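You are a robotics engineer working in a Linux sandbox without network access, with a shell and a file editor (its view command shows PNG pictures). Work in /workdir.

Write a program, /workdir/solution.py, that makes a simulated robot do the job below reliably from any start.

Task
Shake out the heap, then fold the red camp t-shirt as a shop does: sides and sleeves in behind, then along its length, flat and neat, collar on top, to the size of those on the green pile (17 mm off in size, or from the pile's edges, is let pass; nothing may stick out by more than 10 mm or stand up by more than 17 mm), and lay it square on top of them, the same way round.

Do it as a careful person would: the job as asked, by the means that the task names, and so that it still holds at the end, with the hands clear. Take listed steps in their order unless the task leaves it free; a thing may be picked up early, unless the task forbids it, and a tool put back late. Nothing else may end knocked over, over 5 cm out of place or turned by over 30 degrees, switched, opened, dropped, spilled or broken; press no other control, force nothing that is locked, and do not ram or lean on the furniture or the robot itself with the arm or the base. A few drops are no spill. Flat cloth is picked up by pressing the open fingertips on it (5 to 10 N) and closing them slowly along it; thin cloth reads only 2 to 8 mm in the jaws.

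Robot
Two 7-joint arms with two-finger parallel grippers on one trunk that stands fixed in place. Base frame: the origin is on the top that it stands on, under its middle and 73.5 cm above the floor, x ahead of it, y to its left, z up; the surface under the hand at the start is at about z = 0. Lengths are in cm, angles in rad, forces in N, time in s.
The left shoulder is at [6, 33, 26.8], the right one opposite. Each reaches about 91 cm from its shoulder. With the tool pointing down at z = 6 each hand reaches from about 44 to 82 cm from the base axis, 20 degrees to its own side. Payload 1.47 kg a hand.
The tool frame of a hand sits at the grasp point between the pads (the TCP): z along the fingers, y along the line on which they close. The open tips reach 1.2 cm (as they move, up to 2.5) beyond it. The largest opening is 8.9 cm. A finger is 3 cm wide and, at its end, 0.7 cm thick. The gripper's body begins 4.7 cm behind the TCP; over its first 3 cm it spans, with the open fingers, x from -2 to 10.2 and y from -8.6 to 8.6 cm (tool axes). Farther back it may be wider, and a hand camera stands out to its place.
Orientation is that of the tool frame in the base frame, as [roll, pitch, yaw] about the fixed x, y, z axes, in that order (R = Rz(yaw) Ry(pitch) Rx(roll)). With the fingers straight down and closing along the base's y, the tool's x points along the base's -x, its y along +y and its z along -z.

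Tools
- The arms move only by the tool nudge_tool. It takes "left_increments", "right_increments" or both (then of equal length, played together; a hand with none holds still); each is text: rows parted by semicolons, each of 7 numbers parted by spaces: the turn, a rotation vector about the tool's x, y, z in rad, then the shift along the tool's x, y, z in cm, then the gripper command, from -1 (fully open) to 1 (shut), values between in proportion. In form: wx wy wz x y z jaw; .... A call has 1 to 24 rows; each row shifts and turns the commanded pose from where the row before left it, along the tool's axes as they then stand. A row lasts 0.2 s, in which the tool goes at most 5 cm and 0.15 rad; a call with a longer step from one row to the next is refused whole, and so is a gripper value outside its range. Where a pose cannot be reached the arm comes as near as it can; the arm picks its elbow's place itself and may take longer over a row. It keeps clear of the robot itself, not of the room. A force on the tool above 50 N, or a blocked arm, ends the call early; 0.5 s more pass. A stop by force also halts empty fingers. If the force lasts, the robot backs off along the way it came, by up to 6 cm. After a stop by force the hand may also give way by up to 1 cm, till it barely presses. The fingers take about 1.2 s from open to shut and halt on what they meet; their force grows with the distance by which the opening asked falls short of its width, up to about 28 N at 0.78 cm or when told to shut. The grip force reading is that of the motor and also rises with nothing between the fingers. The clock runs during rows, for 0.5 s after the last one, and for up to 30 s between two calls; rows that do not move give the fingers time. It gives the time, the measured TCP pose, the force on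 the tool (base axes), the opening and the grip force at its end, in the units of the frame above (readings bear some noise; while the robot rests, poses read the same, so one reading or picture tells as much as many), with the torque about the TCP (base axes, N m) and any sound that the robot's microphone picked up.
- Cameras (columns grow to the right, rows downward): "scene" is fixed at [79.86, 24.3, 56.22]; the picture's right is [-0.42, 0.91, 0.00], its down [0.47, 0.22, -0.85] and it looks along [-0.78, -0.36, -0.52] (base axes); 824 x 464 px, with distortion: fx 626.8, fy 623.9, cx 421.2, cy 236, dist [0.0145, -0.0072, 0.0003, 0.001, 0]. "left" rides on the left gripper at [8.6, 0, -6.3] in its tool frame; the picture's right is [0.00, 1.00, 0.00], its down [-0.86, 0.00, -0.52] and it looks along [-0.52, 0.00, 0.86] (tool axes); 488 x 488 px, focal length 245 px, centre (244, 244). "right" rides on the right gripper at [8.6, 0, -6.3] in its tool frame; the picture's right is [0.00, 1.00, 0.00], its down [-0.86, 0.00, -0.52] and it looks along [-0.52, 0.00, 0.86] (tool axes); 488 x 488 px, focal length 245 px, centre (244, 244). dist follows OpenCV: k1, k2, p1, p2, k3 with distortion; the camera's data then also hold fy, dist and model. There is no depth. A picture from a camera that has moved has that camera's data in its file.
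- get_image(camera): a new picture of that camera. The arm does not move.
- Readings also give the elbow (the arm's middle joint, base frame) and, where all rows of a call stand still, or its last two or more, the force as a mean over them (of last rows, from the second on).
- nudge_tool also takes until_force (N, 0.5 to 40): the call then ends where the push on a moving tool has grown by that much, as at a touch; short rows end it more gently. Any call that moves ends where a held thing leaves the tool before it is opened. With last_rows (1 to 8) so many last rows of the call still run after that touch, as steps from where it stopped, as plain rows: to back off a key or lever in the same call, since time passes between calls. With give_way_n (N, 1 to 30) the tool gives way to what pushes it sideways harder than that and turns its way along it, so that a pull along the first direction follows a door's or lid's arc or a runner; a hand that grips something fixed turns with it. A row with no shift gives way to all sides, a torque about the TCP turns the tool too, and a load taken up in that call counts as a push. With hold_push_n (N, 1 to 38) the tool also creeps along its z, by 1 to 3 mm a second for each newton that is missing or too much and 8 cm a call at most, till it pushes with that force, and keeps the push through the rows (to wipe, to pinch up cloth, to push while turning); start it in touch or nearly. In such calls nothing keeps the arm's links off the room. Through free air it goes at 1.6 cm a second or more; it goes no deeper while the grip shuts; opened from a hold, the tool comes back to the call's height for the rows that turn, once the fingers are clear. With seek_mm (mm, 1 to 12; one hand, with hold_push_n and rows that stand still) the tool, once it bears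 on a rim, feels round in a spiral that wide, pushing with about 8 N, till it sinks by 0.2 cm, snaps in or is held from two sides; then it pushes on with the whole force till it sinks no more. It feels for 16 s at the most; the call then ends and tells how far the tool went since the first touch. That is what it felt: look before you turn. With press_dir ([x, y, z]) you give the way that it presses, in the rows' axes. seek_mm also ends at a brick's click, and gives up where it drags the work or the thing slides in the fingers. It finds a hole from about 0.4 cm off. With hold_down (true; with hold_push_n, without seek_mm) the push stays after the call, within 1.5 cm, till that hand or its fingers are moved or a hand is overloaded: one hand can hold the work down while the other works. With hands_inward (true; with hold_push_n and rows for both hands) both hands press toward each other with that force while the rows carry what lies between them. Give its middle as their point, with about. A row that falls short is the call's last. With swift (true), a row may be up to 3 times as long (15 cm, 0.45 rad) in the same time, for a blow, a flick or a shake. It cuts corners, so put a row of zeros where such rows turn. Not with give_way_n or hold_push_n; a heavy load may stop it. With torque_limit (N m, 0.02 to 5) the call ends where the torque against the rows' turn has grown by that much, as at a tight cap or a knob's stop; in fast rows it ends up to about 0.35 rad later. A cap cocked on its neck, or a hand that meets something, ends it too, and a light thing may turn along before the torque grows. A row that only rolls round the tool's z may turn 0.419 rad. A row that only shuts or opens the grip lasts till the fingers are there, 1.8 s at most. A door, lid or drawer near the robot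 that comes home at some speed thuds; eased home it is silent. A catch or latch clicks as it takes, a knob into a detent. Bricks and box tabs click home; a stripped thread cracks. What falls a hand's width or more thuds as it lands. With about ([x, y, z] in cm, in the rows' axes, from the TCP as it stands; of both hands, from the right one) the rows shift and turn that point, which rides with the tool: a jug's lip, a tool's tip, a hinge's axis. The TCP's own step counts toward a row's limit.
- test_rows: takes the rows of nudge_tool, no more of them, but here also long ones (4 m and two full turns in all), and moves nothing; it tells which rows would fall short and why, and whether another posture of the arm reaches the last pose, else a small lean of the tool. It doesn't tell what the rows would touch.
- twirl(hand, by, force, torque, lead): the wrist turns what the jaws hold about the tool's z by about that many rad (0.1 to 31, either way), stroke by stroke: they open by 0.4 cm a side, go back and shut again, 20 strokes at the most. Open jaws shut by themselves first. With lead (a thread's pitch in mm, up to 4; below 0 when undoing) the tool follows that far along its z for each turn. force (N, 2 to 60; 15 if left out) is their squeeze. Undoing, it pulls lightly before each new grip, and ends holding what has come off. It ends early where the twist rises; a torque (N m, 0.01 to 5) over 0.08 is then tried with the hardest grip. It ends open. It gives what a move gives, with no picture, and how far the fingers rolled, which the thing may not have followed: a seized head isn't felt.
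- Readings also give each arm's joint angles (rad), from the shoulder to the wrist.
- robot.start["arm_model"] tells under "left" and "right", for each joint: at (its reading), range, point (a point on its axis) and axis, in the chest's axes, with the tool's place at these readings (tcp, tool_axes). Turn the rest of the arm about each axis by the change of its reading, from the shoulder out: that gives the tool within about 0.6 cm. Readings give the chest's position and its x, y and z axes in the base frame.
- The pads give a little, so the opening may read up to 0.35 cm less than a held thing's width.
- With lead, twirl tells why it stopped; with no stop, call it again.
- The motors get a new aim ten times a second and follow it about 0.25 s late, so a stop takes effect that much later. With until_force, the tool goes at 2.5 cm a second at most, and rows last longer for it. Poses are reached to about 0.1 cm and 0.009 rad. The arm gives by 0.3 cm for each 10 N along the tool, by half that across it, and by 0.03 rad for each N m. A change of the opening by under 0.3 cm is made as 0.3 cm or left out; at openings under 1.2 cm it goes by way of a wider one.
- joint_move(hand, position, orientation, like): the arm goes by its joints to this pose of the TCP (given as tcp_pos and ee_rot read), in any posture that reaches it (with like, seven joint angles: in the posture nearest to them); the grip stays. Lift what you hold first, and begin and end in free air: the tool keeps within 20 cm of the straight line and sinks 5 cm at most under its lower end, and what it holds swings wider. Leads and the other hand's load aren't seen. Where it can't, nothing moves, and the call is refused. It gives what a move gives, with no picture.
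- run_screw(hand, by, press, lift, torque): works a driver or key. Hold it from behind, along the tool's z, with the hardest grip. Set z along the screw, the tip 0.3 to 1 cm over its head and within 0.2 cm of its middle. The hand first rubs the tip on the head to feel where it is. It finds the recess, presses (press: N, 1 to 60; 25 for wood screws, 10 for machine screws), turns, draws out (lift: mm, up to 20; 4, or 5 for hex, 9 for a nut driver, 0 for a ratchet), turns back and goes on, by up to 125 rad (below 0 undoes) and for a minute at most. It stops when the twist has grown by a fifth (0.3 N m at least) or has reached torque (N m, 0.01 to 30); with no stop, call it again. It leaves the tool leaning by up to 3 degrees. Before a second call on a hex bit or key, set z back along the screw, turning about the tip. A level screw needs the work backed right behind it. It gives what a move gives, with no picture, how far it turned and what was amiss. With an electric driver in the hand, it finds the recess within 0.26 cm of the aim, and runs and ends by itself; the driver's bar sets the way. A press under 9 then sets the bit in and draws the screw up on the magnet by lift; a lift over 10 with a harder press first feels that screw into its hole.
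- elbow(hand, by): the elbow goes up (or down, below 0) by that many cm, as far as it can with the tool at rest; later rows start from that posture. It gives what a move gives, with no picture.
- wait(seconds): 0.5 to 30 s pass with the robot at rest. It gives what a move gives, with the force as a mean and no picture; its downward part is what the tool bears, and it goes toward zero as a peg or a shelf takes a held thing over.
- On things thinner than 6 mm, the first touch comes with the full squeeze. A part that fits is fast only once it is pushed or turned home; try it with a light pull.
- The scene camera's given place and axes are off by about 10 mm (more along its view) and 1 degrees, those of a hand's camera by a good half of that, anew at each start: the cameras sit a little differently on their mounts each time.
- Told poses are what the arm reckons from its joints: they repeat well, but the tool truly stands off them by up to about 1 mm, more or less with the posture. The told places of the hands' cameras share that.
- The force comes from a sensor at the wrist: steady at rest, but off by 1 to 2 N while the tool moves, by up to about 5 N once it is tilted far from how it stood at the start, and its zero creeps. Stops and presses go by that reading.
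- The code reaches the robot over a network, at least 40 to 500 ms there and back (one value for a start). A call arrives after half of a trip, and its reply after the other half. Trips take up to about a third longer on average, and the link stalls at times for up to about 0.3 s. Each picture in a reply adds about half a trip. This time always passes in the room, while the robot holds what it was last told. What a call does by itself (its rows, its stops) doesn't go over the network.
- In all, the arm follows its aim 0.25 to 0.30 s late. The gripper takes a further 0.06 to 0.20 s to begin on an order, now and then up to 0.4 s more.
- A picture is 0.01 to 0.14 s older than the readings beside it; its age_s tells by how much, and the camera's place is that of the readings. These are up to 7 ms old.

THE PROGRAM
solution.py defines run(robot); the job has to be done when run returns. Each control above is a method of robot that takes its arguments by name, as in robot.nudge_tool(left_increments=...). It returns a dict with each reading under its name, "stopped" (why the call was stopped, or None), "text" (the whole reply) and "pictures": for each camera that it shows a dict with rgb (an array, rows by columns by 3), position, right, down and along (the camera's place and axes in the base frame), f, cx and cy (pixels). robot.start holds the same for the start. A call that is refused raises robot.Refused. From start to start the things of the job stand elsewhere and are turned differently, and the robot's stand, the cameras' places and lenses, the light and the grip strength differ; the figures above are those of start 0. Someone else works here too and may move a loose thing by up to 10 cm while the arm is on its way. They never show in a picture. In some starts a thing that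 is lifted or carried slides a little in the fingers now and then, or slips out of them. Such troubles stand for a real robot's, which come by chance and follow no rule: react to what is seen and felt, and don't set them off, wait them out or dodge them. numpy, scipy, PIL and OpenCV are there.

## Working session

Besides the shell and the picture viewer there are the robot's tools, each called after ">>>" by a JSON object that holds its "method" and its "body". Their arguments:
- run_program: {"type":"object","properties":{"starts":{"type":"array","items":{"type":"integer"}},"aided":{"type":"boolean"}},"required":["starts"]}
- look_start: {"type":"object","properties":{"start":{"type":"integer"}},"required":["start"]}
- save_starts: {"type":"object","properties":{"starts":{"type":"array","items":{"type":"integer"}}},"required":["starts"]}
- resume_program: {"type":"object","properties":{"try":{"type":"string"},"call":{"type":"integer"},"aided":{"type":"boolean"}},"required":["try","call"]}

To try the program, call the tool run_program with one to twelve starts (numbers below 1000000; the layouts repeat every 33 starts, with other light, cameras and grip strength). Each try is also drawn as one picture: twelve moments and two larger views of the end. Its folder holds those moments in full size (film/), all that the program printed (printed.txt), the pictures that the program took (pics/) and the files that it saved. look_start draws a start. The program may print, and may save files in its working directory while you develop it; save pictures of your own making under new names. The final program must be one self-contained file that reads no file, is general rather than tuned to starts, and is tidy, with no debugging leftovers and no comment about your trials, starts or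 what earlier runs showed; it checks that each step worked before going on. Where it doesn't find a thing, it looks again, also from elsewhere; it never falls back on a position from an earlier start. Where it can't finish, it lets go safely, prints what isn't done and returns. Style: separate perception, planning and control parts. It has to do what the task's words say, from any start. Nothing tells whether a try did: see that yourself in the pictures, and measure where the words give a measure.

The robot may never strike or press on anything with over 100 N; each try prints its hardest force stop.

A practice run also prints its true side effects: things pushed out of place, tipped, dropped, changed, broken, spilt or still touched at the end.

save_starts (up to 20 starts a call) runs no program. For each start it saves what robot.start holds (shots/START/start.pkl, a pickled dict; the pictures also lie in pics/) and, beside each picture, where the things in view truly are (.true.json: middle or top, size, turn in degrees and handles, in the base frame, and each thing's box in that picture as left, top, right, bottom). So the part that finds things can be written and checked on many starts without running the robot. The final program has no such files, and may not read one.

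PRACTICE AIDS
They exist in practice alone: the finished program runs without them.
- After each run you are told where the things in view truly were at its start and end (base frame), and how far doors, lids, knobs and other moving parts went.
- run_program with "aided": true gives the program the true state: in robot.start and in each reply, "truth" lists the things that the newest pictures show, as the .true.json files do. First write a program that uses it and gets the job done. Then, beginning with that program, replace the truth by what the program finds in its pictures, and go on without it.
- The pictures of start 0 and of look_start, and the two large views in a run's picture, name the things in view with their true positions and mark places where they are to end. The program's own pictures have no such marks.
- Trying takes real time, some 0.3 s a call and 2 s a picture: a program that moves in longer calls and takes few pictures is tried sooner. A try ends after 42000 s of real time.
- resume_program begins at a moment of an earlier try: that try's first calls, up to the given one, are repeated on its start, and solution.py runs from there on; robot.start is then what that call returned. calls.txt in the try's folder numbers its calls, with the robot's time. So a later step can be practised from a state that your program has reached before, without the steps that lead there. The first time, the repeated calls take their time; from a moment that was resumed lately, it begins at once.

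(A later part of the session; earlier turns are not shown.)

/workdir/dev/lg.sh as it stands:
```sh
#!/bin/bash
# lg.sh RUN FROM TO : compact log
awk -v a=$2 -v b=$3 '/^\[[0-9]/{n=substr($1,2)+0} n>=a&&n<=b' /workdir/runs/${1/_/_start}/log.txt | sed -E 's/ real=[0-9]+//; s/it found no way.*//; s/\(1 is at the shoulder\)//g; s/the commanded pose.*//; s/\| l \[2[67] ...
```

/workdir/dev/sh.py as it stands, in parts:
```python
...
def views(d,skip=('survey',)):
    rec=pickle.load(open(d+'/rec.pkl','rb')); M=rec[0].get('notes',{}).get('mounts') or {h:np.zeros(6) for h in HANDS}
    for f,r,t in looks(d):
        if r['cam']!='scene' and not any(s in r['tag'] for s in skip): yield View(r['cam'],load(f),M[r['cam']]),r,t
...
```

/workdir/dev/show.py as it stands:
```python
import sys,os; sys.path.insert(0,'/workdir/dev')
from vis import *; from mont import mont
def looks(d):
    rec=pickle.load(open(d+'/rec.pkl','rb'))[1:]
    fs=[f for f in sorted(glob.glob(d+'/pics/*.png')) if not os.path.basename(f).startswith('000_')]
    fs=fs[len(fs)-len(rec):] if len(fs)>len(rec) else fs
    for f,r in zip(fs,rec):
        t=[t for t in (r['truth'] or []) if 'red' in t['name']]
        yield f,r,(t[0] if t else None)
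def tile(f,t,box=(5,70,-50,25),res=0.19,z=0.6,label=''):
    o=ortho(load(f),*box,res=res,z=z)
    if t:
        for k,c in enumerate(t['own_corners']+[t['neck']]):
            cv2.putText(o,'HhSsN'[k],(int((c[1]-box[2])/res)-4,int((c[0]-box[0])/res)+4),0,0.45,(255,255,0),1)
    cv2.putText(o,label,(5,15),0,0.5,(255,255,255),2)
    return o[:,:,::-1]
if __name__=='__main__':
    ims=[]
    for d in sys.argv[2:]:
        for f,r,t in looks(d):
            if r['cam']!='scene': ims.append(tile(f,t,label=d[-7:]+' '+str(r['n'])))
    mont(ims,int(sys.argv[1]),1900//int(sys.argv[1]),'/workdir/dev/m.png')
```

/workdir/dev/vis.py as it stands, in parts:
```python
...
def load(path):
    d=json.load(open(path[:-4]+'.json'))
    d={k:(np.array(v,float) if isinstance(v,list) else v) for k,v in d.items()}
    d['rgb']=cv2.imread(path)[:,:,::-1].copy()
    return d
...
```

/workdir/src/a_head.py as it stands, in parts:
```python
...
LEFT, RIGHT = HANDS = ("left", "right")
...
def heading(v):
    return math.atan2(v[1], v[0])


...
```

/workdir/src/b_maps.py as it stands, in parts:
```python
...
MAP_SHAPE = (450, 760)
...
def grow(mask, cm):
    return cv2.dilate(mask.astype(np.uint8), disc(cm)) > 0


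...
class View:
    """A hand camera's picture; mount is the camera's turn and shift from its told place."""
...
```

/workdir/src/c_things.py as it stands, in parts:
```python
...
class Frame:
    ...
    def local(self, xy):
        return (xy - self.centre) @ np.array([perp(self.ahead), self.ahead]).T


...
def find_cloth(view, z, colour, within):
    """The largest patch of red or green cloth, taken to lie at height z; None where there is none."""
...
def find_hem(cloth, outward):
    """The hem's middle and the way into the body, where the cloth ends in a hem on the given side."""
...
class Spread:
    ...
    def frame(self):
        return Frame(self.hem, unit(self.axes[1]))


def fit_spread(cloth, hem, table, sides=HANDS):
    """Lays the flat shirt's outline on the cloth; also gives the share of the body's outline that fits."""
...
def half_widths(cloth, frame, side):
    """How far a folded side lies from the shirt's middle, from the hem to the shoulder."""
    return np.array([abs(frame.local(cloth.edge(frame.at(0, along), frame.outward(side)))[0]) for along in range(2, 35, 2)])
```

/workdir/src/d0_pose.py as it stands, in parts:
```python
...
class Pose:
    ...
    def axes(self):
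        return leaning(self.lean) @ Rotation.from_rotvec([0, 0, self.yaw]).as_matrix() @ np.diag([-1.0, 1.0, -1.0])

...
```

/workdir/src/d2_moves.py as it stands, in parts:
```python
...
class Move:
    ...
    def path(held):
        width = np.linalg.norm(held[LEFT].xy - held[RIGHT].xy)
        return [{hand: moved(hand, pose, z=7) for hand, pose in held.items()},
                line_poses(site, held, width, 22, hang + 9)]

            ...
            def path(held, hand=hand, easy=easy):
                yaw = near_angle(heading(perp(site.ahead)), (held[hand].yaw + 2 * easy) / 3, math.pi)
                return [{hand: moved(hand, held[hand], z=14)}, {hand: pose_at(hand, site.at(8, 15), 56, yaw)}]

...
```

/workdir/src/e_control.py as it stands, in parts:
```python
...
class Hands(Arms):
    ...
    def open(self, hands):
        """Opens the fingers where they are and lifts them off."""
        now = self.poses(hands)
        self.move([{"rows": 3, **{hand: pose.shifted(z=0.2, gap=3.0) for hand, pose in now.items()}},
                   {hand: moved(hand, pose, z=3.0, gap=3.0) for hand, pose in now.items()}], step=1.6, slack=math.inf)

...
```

View /workdir/dev/m.png

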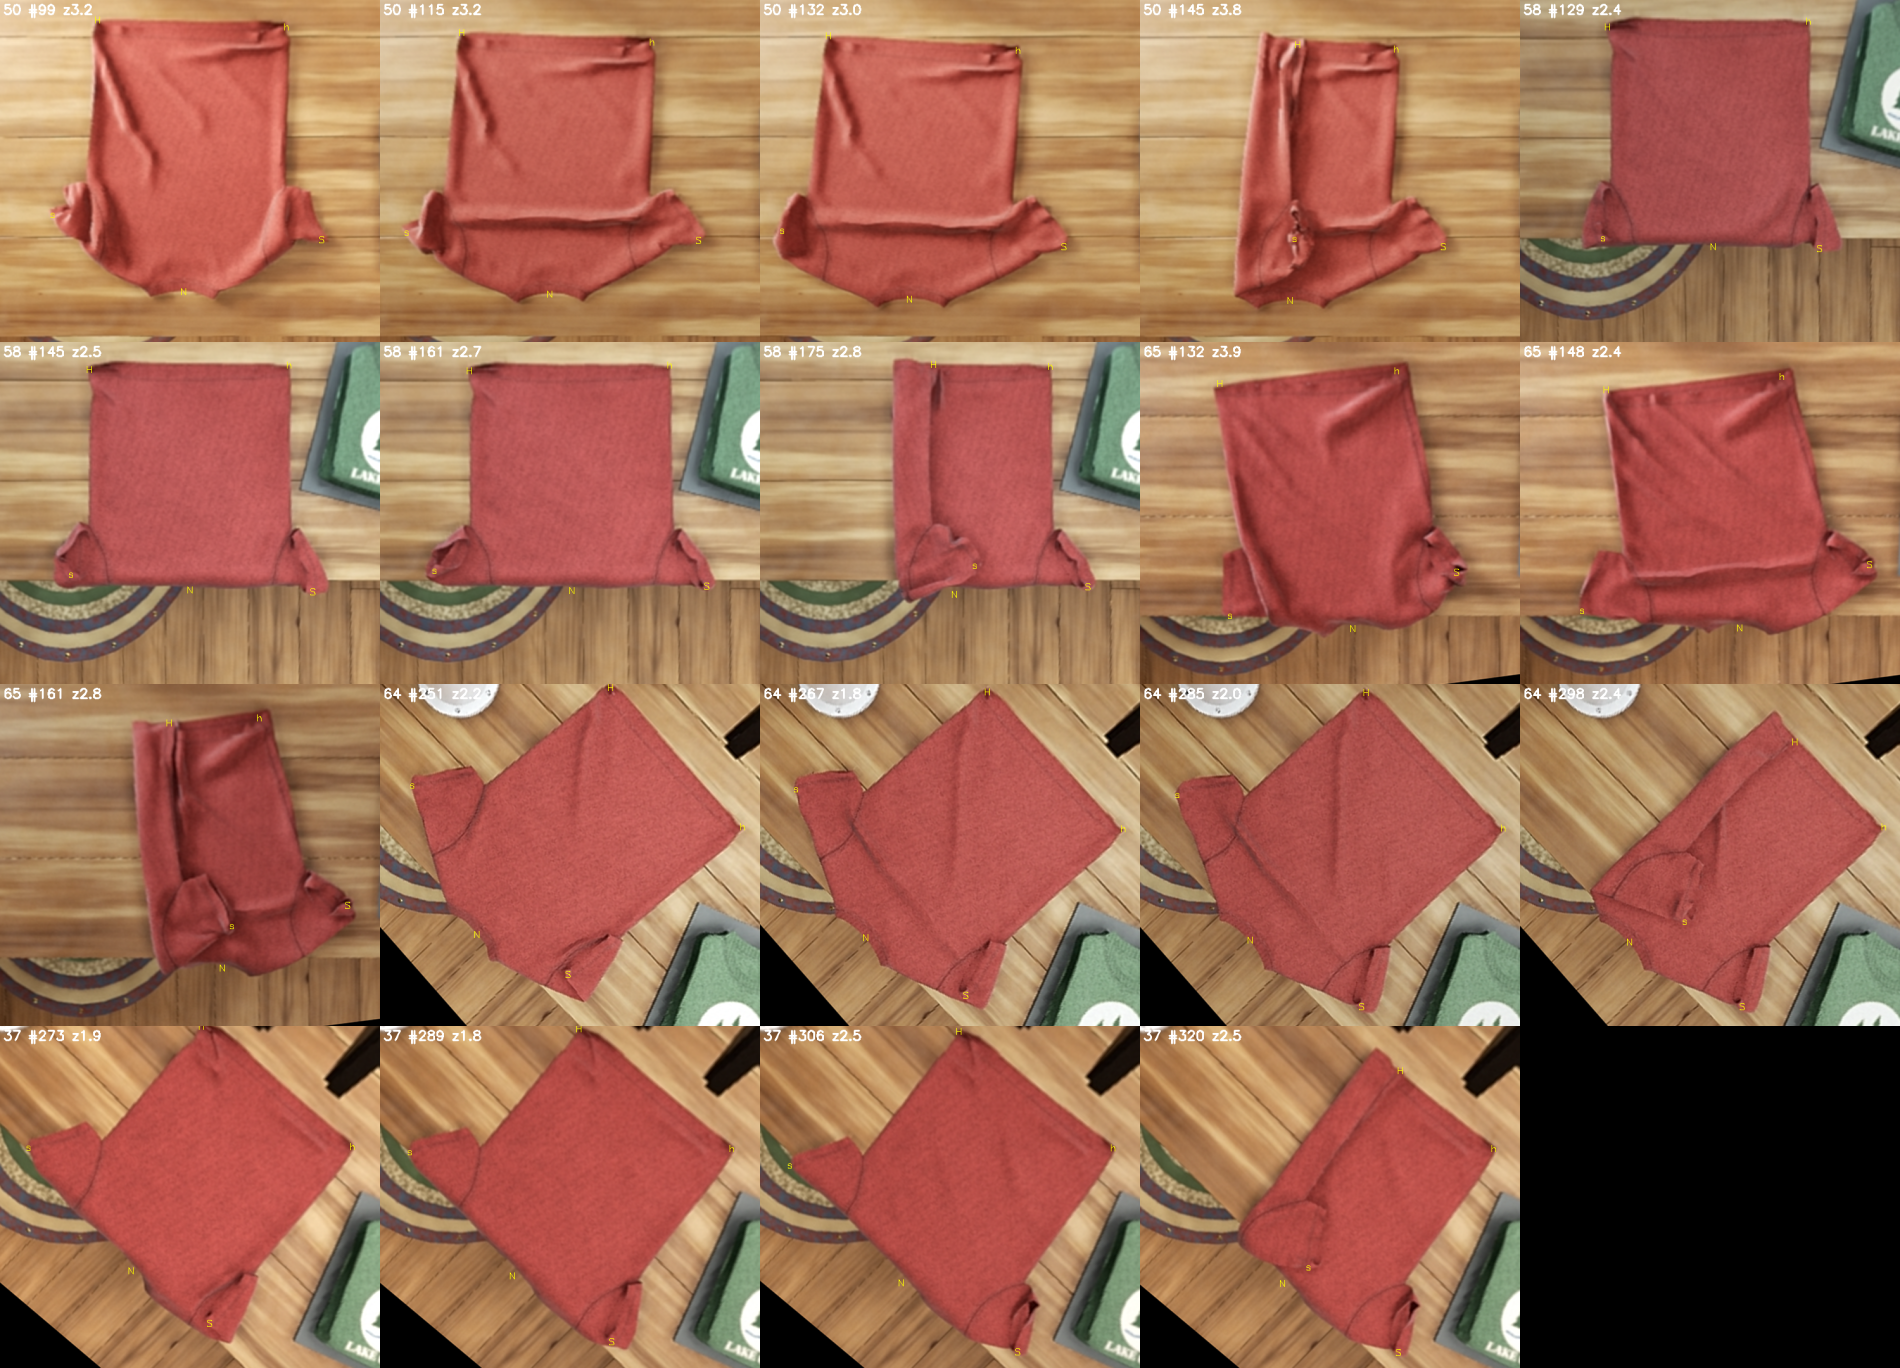

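```bash
cd /workdir && for r in 50 58 65; do echo == $r; grep -E 'laid out|pull_sleeves/carry|stretch/carry|take/take|fold_side/carry' runs/036_start$r/log.txt | sed -n '/laid out/,/fold_side/p' | grep -v 'g3\.[0-9]' | sed -E 's/ real=[0-9]+//; s/ e[0-9]+ j[-0-9.,]+//g; s/STOP stopped in (row [0-9]+ \(.).*/STOP \1/' | cut -c1-150 | head -17; done
```

```text
== 50
## laid out: 1.00 sleeves 0.47, length 1.031
[104] take/take t=225.5 | l [55.9,5.5,2.8] F[-1.7,2.5,8.0] g0.29 | r [51.4,-29.3,2.6] F[-0.1,-2.1,7.2] g0.65 
[105] pull_sleeves/carry t=226.5 | l [55.6,5.4,3.7] F[-1.0,0.7,-0.1] g0.29 | r [51.2,-29.2,3.8] F[0.1,0.1,0.1] g0.65 
[106] stretch/carry t=229.6 | l [55.1,7.2,3.7] F[-0.9,0.0,-0.1] g0.29 | r [53.0,-32.6,3.6] F[0.0,0.5,0.1] g0.65 STOP row 12 (r
[107] stretch/carry t=230.9 | l [55.0,7.4,3.6] F[-0.8,-0.4,-0.1] g0.29 | r [53.1,-33.1,3.6] F[-0.1,0.9,0.2] g0.65 STOP row 3 (r
## laid out: 1.00 sleeves 0.64, length 0.984
[120] take/take t=250.8 | l [55.4,5.4,2.7] F[-1.4,1.4,7.1] g0.29 | r [54.1,-34.0,2.6] F[-0.2,0.2,7.3] g0.43 
[121] pull_sleeves/carry t=251.6 | l [55.2,5.4,3.7] F[-0.7,0.6,-0.3] g0.29 | r [53.9,-34.0,3.7] F[0.2,0.0,0.1] g0.43 
[122] stretch/carry t=253.1 | l [55.3,5.5,3.8] F[-0.9,0.1,-0.2] g0.29 | r [54.2,-34.7,3.7] F[0.1,0.3,0.1] g0.43 STOP row 4 (r
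[123] stretch/carry t=254.6 | l [55.3,5.5,3.6] F[-0.9,-0.4,-0.2] g0.29 | r [54.4,-35.6,3.7] F[0.0,0.5,0.2] g0.43 STOP row 4 (r
[124] stretch/carry t=255.8 | l [55.3,5.6,3.6] F[-0.7,-0.9,-0.1] g0.29 | r [54.6,-36.1,3.6] F[0.3,1.3,0.1] g0.43 STOP row 3 (r
## laid out: 0.99 sleeves 0.66, length 0.990
[137] take/take t=274.7 | l [29.3,-31.3,2.7] F[-0.6,-1.3,6.3] g0.29 | r [57.2,-38.3,2.6] F[-0.1,-1.6,6.1] g0.53 
[138] fold_side/carry t=277.3 | l [29.9,-21.4,3.3] F[-0.7,0.9,-0.2] g0.24 | r [58.3,-18.4,3.9] F[-0.1,-0.2,0.4] g0.48 
## laid out: 1.00 sleeves 0.13, length 1.031
[273] take/take t=585.8 | l [48.6,1.2,3.1] F[-1.5,2.5,7.3] g0.36 | r [54.7,-31.9,2.6] F[-1.1,-1.2,8.3] g0.31 
[274] pull_sleeves/carry t=588.0 | l [48.4,1.1,4.2] F[-1.3,0.7,-0.2] g0.17 | r [54.5,-31.8,3.6] F[-0.2,-0.1,0.1] g0.31 
== 58
## laid out: 1.00 sleeves 0.55, length 1.016
[134] take/take t=324.0 | l [53.0,7.4,2.9] F[-0.4,1.6,8.1] g0.36 | r [52.7,-28.5,2.9] F[1.0,-0.3,7.1] g0.36 
[135] pull_sleeves/carry t=325.1 | l [52.7,7.3,3.9] F[0.2,0.0,0.0] g0.32 | r [52.5,-28.3,4.0] F[0.3,0.4,0.3] g0.36 
[136] stretch/carry t=327.2 | l [52.5,9.0,3.8] F[0.0,-0.6,-0.1] g0.32 | r [52.1,-30.0,4.0] F[0.3,0.5,0.3] g0.36 STOP row 6 (r
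[137] stretch/carry t=328.7 | l [52.4,9.4,3.7] F[0.0,-0.7,-0.1] g0.32 | r [51.8,-30.6,3.8] F[0.7,1.3,0.3] g0.36 STOP row 4 (r
## laid out: 1.00 sleeves 0.61, length 1.026
[150] take/take t=349.6 | l [51.8,8.0,2.9] F[-0.3,0.9,7.8] g0.36 | r [51.9,-30.0,2.9] F[-1.0,-0.3,7.6] g0.32 
[151] pull_sleeves/carry t=350.6 | l [51.5,8.1,3.9] F[0.2,-0.3,-0.1] g0.36 | r [51.7,-29.9,4.0] F[0.9,0.5,0.1] g0.32 
[152] stretch/carry t=352.9 | l [51.1,9.6,3.7] F[0.1,-0.7,-0.1] g0.36 | r [50.8,-31.8,3.8] F[0.5,1.2,-0.1] g0.32 STOP row 7 (r
[153] stretch/carry t=354.4 | l [51.0,9.9,3.7] F[0.2,-1.2,-0.2] g0.36 | r [50.5,-32.4,3.7] F[0.4,1.7,0.1] g0.32 STOP row 4 (r
## laid out: 1.00 sleeves 0.65, length 1.028
[166] take/take t=377.0 | l [21.8,-24.6,2.7] F[0.1,-1.8,6.1] g0.29 | r [51.1,-31.1,2.9] F[-0.3,-0.8,7.4] g0.32 
[167] fold_side/carry t=380.5 | l [21.7,-14.9,3.4] F[-0.4,-0.7,0.6] g0.29 | r [50.5,-7.9,4.0] F[0.1,0.7,1.1] g0.32 
== 65
## laid out: 1.00 sleeves 0.42, length 1.033
[137] take/take t=304.7 | l [51.5,-1.0,2.9] F[-0.5,1.9,7.1] g0.35 | r [55.9,-35.1,2.7] F[-0.5,-2.5,7.5] g0.29 
[138] pull_sleeves/carry t=305.6 | l [51.4,-1.1,3.9] F[0.0,0.1,0.3] g0.35 | r [55.6,-34.9,3.7] F[-0.2,0.3,0.0] g0.29 
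[139] stretch/carry t=309.0 | l [50.5,3.7,3.6] F[0.0,-0.4,0.3] g0.35 | r [55.0,-39.1,3.5] F[-0.3,0.3,0.0] g0.29 STOP row 14 (l
[140] stretch/carry t=310.1 | l [50.4,4.3,3.5] F[0.0,-1.2,0.3] g0.35 | r [54.8,-39.7,3.5] F[-0.2,1.0,-0.3] g0.29 
## laid out: 0.99 sleeves 0.94, length 1.028
[153] take/take t=329.6 | l [25.5,-34.7,2.8] F[-0.3,-1.0,6.1] g0.29 | r [55.3,-38.4,2.7] F[-1.2,-0.9,7.6] g0.26 
[154] fold_side/carry t=333.7 | l [24.2,-25.1,3.3] F[-0.2,-0.2,0.5] g0.26 | r [52.1,-14.6,4.0] F[-0.2,0.2,-0.7] g0.26 
```

```bash
cd /workdir && cat > dev/hw.py <<'E'
"half widths after the first side fold, as the program measures them"
import sys,re; sys.path.insert(0,'/workdir/dev')
from sh import *
ims=[]
for d in sorted(sum((glob.glob('/workdir/runs/'+p) for p in sys.argv[1:]),[])):
    rec=pickle.load(open(d+'/rec.pkl','rb')); N=rec[0]['notes']; T=np.unpackbits(N['table']).reshape(MAP_SHAPE)>0
    log=open(d+'/log.txt').read().split('\n'); L={r['n']:(f,r,t) for f,r,t in looks(d) if 'seek' in r['tag']}
    def cl(n): f,r,t=L[n]; v=View(r['cam'],load(f),N['mounts'][r['cam']]); return find_cloth(v,0.5,'red',grow(T,6)),v
    for i,l in enumerate(log):
        if l.startswith('## the first side'):
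            b=int(log[i-1][1:log[i-1].index(']')]); f=max(int(x[1:x.index(']')]) for x in log[:i] if 'fold_side/carry' in x); a=max(m for m in L if m<f)
            c,_=cl(a); h=find_hem(c,-np.array(N['folding']['ahead']))
            if not h: print(d[-2:],b,'no hem'); continue
            S,_=fit_spread(c,h,T); c2,v=cl(b); S2,sh=fit_spread(c2,S.frame(),T,[LEFT])
            print(d[-2:],b,l[18:22],'old',np.round(half_widths(c2,S.frame(),RIGHT)[::2],1),'new',np.round(half_widths(c2,S2.frame(),RIGHT)[::2],1),S2.frame().local(S.hem).round(1),round(np.degrees(heading(S2.axes[1])-heading(S.axes[1])),1),np.linalg.norm(S2.axes,axis=1).round(2))
E
python3 dev/hw.py '036_*'; W=250 dev/lg.sh 036_45 100 108 | grep -v 'test\|look '; W=250 dev/lg.sh 036_45 273 277 | grep -v 'test\|look '; W=250 dev/lg.sh 036_54 148 151| grep -v 'test\|look '; W=250 dev/lg.sh 036_64 166 169| grep -v 'test\|look '; W=250 dev/lg.sh 036_63 211 217| grep -v 'test\|look '
```

```text
37 189  4.2 old [8.7 9.  9.  9.  9.  8.9 8.8 8.9 8.7] new [13.  13.4 13.5 13.5 13.5 13.5 13.5 13.6 13.4] [-4.3 -0.1] 0.8 [0.73 1.02]
37 320  5.3 old [9.7 9.7 9.7 9.7 9.7 9.5 9.3 9.6 9.4] new [13.9 14.1 14.1 14.2 14.3 14.3 14.2 14.6 14.4] [-4.1 -0.2] 1.7 [0.73 1.02]
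41 154  0.5 old [8.9 9.  9.2 9.2 8.9 9.1 9.  9.4 8.9] new [8.8 9.  9.2 9.2 9.1 9.3 9.3 9.7 9.3] [0.1 0.3] 0.7 [1.01 0.99]
43 223  0.8 old [8.2 8.3 8.7 9.  9.1 9.1 9.1 9.  9.1] new [8.5 8.6 9.  9.3 9.3 9.3 9.3 9.2 9.2] [-0.3 -0.1] -0.2 [0.99 1.03]
50 145  3.6 old [6.3 6.5 6.8 7.2 7.5 7.8 7.7 7.8 8. ] new [5.7 6.  6.4 6.8 7.2 7.6 7.6 7.8 8.1] [ 0.7 -0.1] 1.2 [1.01 0.99]
54 132  1.0 old [8.4 8.5 8.5 8.9 8.9 8.9 8.7 8.7 8.6] new [8.3 8.4 8.5 8.9 8.9 9.  8.9 8.9 8.8] [0.1 0.2] 0.6 [0.99 1.  ]
54 266  2.1 old [7.5 7.9 8.1 8.4 8.5 8.8 8.7 8.9 8.9] new [7.2 7.6 7.9 8.2 8.5 8.7 8.7 9.  9. ] [0.3 0.3] 0.8 [1. 1.]
55 289  0.9 old [8.1 8.6 8.9 9.3 9.3 9.3 9.1 9.2 9. ] new [ 9.   9.5  9.8 10.2 10.1 10.1  9.9 10.1  9.9] [-0.9 -0. ] -0.1 [0.97 1.  ]
58 175  4.9 old [8.8 9.  9.1 9.1 9.2 9.  8.9 8.9 8.4] new [13.9 14.2 14.2 14.3 14.3 14.2 14.  14.1 13.5] [-5.2 -0.1] -0.0 [0.68 1.03]
63 208  0.4 old [ 9.6  9.8 10.   9.8  9.7  9.5  9.3  9.3  9.4] new [9.3 9.6 9.8 9.8 9.8 9.6 9.6 9.7 9.8] [0.3 0.1] 1.3 [1.   1.02]
63 347  1.2 old [9.6 9.5 9.6 9.4 9.2 8.9 8.5 8.5 8.3] new [9.1 9.1 9.2 9.  8.9 8.6 8.3 8.3 8.1] [0.5 0.1] 0.6 [1.03 1.02]
64 298  6.2 old [ 9.9 10.1 10.3 10.   9.6  9.4  9.3  9.3  9.3] new [15.5 15.7 15.9 15.6 15.2 15.  14.9 15.  15. ] [-5.6  0. ] 0.2 [0.65 1.01]
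65 161  4.7 old [7.6 8.  8.4 8.7 8.8 8.9 8.7 8.7 8.7] new [10.3 11.1 11.8 12.5 13.  13.4 13.6 14.  14.2] [-2.5 -0.1] 5.1 [0.74 1.03]
## laid out: 0.95 sleeves 0.96, length 1.009
[102] travel/swing t=223.4 | r [50.6,-45.9,18.5] F[-0.5,0.1,0.6] g1.96 e56 j-0.1,-0.3 
[-] REFUSED joint_move travel/swing left [22, -39, 18] 
[-] REFUSED joint_move travel/swing left [22, -39, 18] 
[104] take/travel t=229.6 | l [22.1,-33.7,19.0] F[0.0,-0.4,-0.3] g3.18 e47 j3.0,1.4 | r [50.6,-45.9,18.5] F[0.0,-0.2,0.4] g1.96 e56 j-0.1,-0.3  left hand out of reach, approached as far as the arm can: row 19 (row 19: the arm would meet the other arm
[105] travel/raise_elbows t=230.6 | l [22.1,-33.7,19.0] F[0.0,-0.4,-0.1] g3.18 e47 j3.0,1.4 | r [50.6,-45.9,18.5] F[-0.1,-0.1,0.1] g1.96 e56 j-0.1,-0.3 
[106] travel/raise_elbows t=231.6 | l [22.1,-33.7,19.0] F[0.0,-0.3,-0.1] g3.18 e47 j3.0,1.4 | r [50.6,-45.9,18.5] F[0.1,-0.1,0.2] g1.96 e56 j-0.1,-0.3 
[-] REFUSED joint_move travel/swing left [50, -44, 17] 
[-] REFUSED joint_move travel/swing right [22, -40, 18] 
[-] REFUSED joint_move travel/swing left [50, -44, 17] 
[-] REFUSED joint_move travel/swing right [22, -40, 18] 
[108] take/travel t=233.8 | l [32.4,-39.6,18.8] F[-3.0,-4.6,-0.5] g3.53 e45 j2.7,1.0 | r [35.9,-43.1,18.8] F[4.0,2.1,-0.7] g2.97 e55 j-0.0,-0.4 STOP stopped in row 6 (left hand): the force on the tool passed its limit at 76 N (the readings are from a
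## Starting again: stopped in row 6 (left hand): the force on the tool passed its limit at 76 N (the readings are from after the stop) (hand on the other arm); 
[273] take/travel t=585.4 | l [22.7,-36.4,18.7] F[0.5,-0.3,-0.9] g3.25 e45 j3.1,1.4 | r [50.1,-44.1,18.5] F[-0.1,-0.8,0.5] g1.99 e56 j-0.1,-0.3  left hand out of reach, approached as far as the arm can: row 20 (row 20: the arm would meet the other ar
[274] travel/raise_elbows t=586.3 | l [22.6,-36.4,18.7] F[0.2,-0.8,-0.6] g3.18 e45 j3.1,1.4 | r [50.1,-44.1,18.5] F[-0.1,-0.8,0.4] g1.99 e56 j-0.1,-0.3 
[275] travel/raise_elbows t=587.3 | l [22.6,-36.4,18.7] F[0.2,-0.9,-0.6] g3.18 e45 j3.1,1.4 | r [50.1,-44.1,18.5] F[-0.6,-0.7,0.2] g1.99 e56 j-0.1,-0.3 
[-] REFUSED joint_move travel/swing left [49, -42, 18] 
[-] REFUSED joint_move travel/swing right [22, -39, 18] 
[-] REFUSED joint_move travel/swing left [49, -42, 18] 
[-] REFUSED joint_move travel/swing right [22, -39, 18] 
[277] take/travel t=589.4 | l [33.6,-39.3,18.4] F[-2.7,-1.4,-0.1] g3.53 e43 j2.7,1.1 | r [37.9,-42.1,18.9] F[2.5,-0.8,0.0] g2.9 e56 j-0.0,-0.4 STOP stopped in row 5 (right hand): the force on the tool passed its limit at 70 N (the readings are from a
## Starting again: stopped in row 5 (right hand): the force on the tool passed its limit at 70 N (the readings are from after the stop); 
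[148] take/travel t=303.0 | l [16.8,5.8,18.7] F[1.4,11.8,5.9] g4.11 e31 j1.0,1.6 | r [13.7,-9.1,17.9] F[-1.5,-11.3,-7.3] g1.96 e50 j0.5,-0.5 
[149] travel/raise_elbows t=305.0 | l [16.8,5.6,18.8] F[3.1,9.8,5.9] g4.11 e53 j0.4,2.3 | r [13.7,-9.0,17.9] F[-3.1,-9.4,-6.6] g1.96 e50 j0.5,-0.5 
[151] take/take t=307.2 | l [17.0,5.8,3.9] F[1.1,11.4,16.5] g4.11 e56 j0.6,2.4 | r [13.7,-9.3,3.3] F[-1.1,-11.1,-16.5] g4.08 e56 j0.7,-0.4 
## Starting again: a finger has met something hard
[166] travel/swing t=352.9 | r [18.1,-35.0,18.5] F[0.1,-0.1,0.0] g1.95 e37 j0.0,0.7 
[167] travel/swing t=356.1 | l [54.8,-7.4,18.5] F[-0.2,-0.5,-0.7] g1.95 e48 j0.0,-0.1 | r [18.1,-35.0,18.5] F[0.1,-0.1,0.1] g1.95 e37 j0.0,0.7 
[169] take/take t=359.9 | l [54.7,-7.7,3.2] F[-0.1,0.0,-0.6] g3.67 e44 j0.0,-0.1 | r [18.7,-35.0,3.1] F[1.6,1.5,6.9] g3.8 e35 j-1.4,1.5 
## Starting again: a finger has met something hard
[212] take/take t=468.1 | l [50.5,15.9,3.2] F[0.1,0.0,0.2] g3.72 e52 j0.0,0.1 | r [20.2,14.9,3.0] F[0.5,0.1,-0.1] g3.35 e52 j0.1,1.5 
[213] take/take t=471.4 | l [50.4,14.2,2.7] F[0.6,1.5,6.7] g0.33 e52 j0.0,0.2 | r [20.0,13.7,2.6] F[0.7,1.6,5.2] g0.23 e52 j0.1,1.5 
[214] fold_side/carry t=475.6 | l [44.4,-10.4,3.8] F[-0.3,0.0,0.3] g0.33 e45 j0.1,0.8 | r [17.5,3.3,3.5] F[0.3,-0.2,0.1] g0.23 e54 j1.1,1.0 
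[217] release/release t=478.7 | l [43.9,-12.3,4.0] F[0.3,-0.7,1.3] g2.04 e44 j0.1,0.9 | r [17.0,1.1,3.5] F[-0.4,0.0,0.2] g2.04 e55 j0.8,1.3 STOP stopped in row 7 (right hand): the arm was blocked (arm near the robot's body); 
## Starting again: stopped in row 7 (right hand): the arm was blocked (arm near the robot's body); 
```

```bash
cd /workdir && python3 dev/sv.py 6 036_51:0:204 036_43:0:128 036_55:0:211 && python3 -c "
import cv2; im=cv2.imread('/workdir/dev/m.png'); print(im.shape)"; python3 dev/geo.py '036_*' | grep -v strip
```

```text
(2272, 1896, 3)
036_start41
    packet#191 z3.9 18.4x23.3
036_start43
    packet#255 z3.4 20.1x23.5
    packet#271 z8.7 20.2x22.6 off[-0.5 -0.4] -3deg edges R-1.8 L0.4 collar-0.8 fold-0.1
    packet#323 z7.6 20.4x23.2 off[-0.3 -0.4] -2deg edges R-1.5 L0.6 collar-1.4 fold0.2
036_start54
036_start55
    packet#321 z3.9 19.1x22.2
    packet#337 z8.8 19.0x22.2 off[-0.3 -0.6] -1deg edges R-0.7 L0.0 collar-1.2 fold-0.8
    packet#389 z8.3 18.9x22.6 off[-0.2 -0.6] 0deg edges R-0.5 L-0.2 collar-1.5 fold-0.6
036_start63
    packet#380 z4.3 19.5x24.9
```

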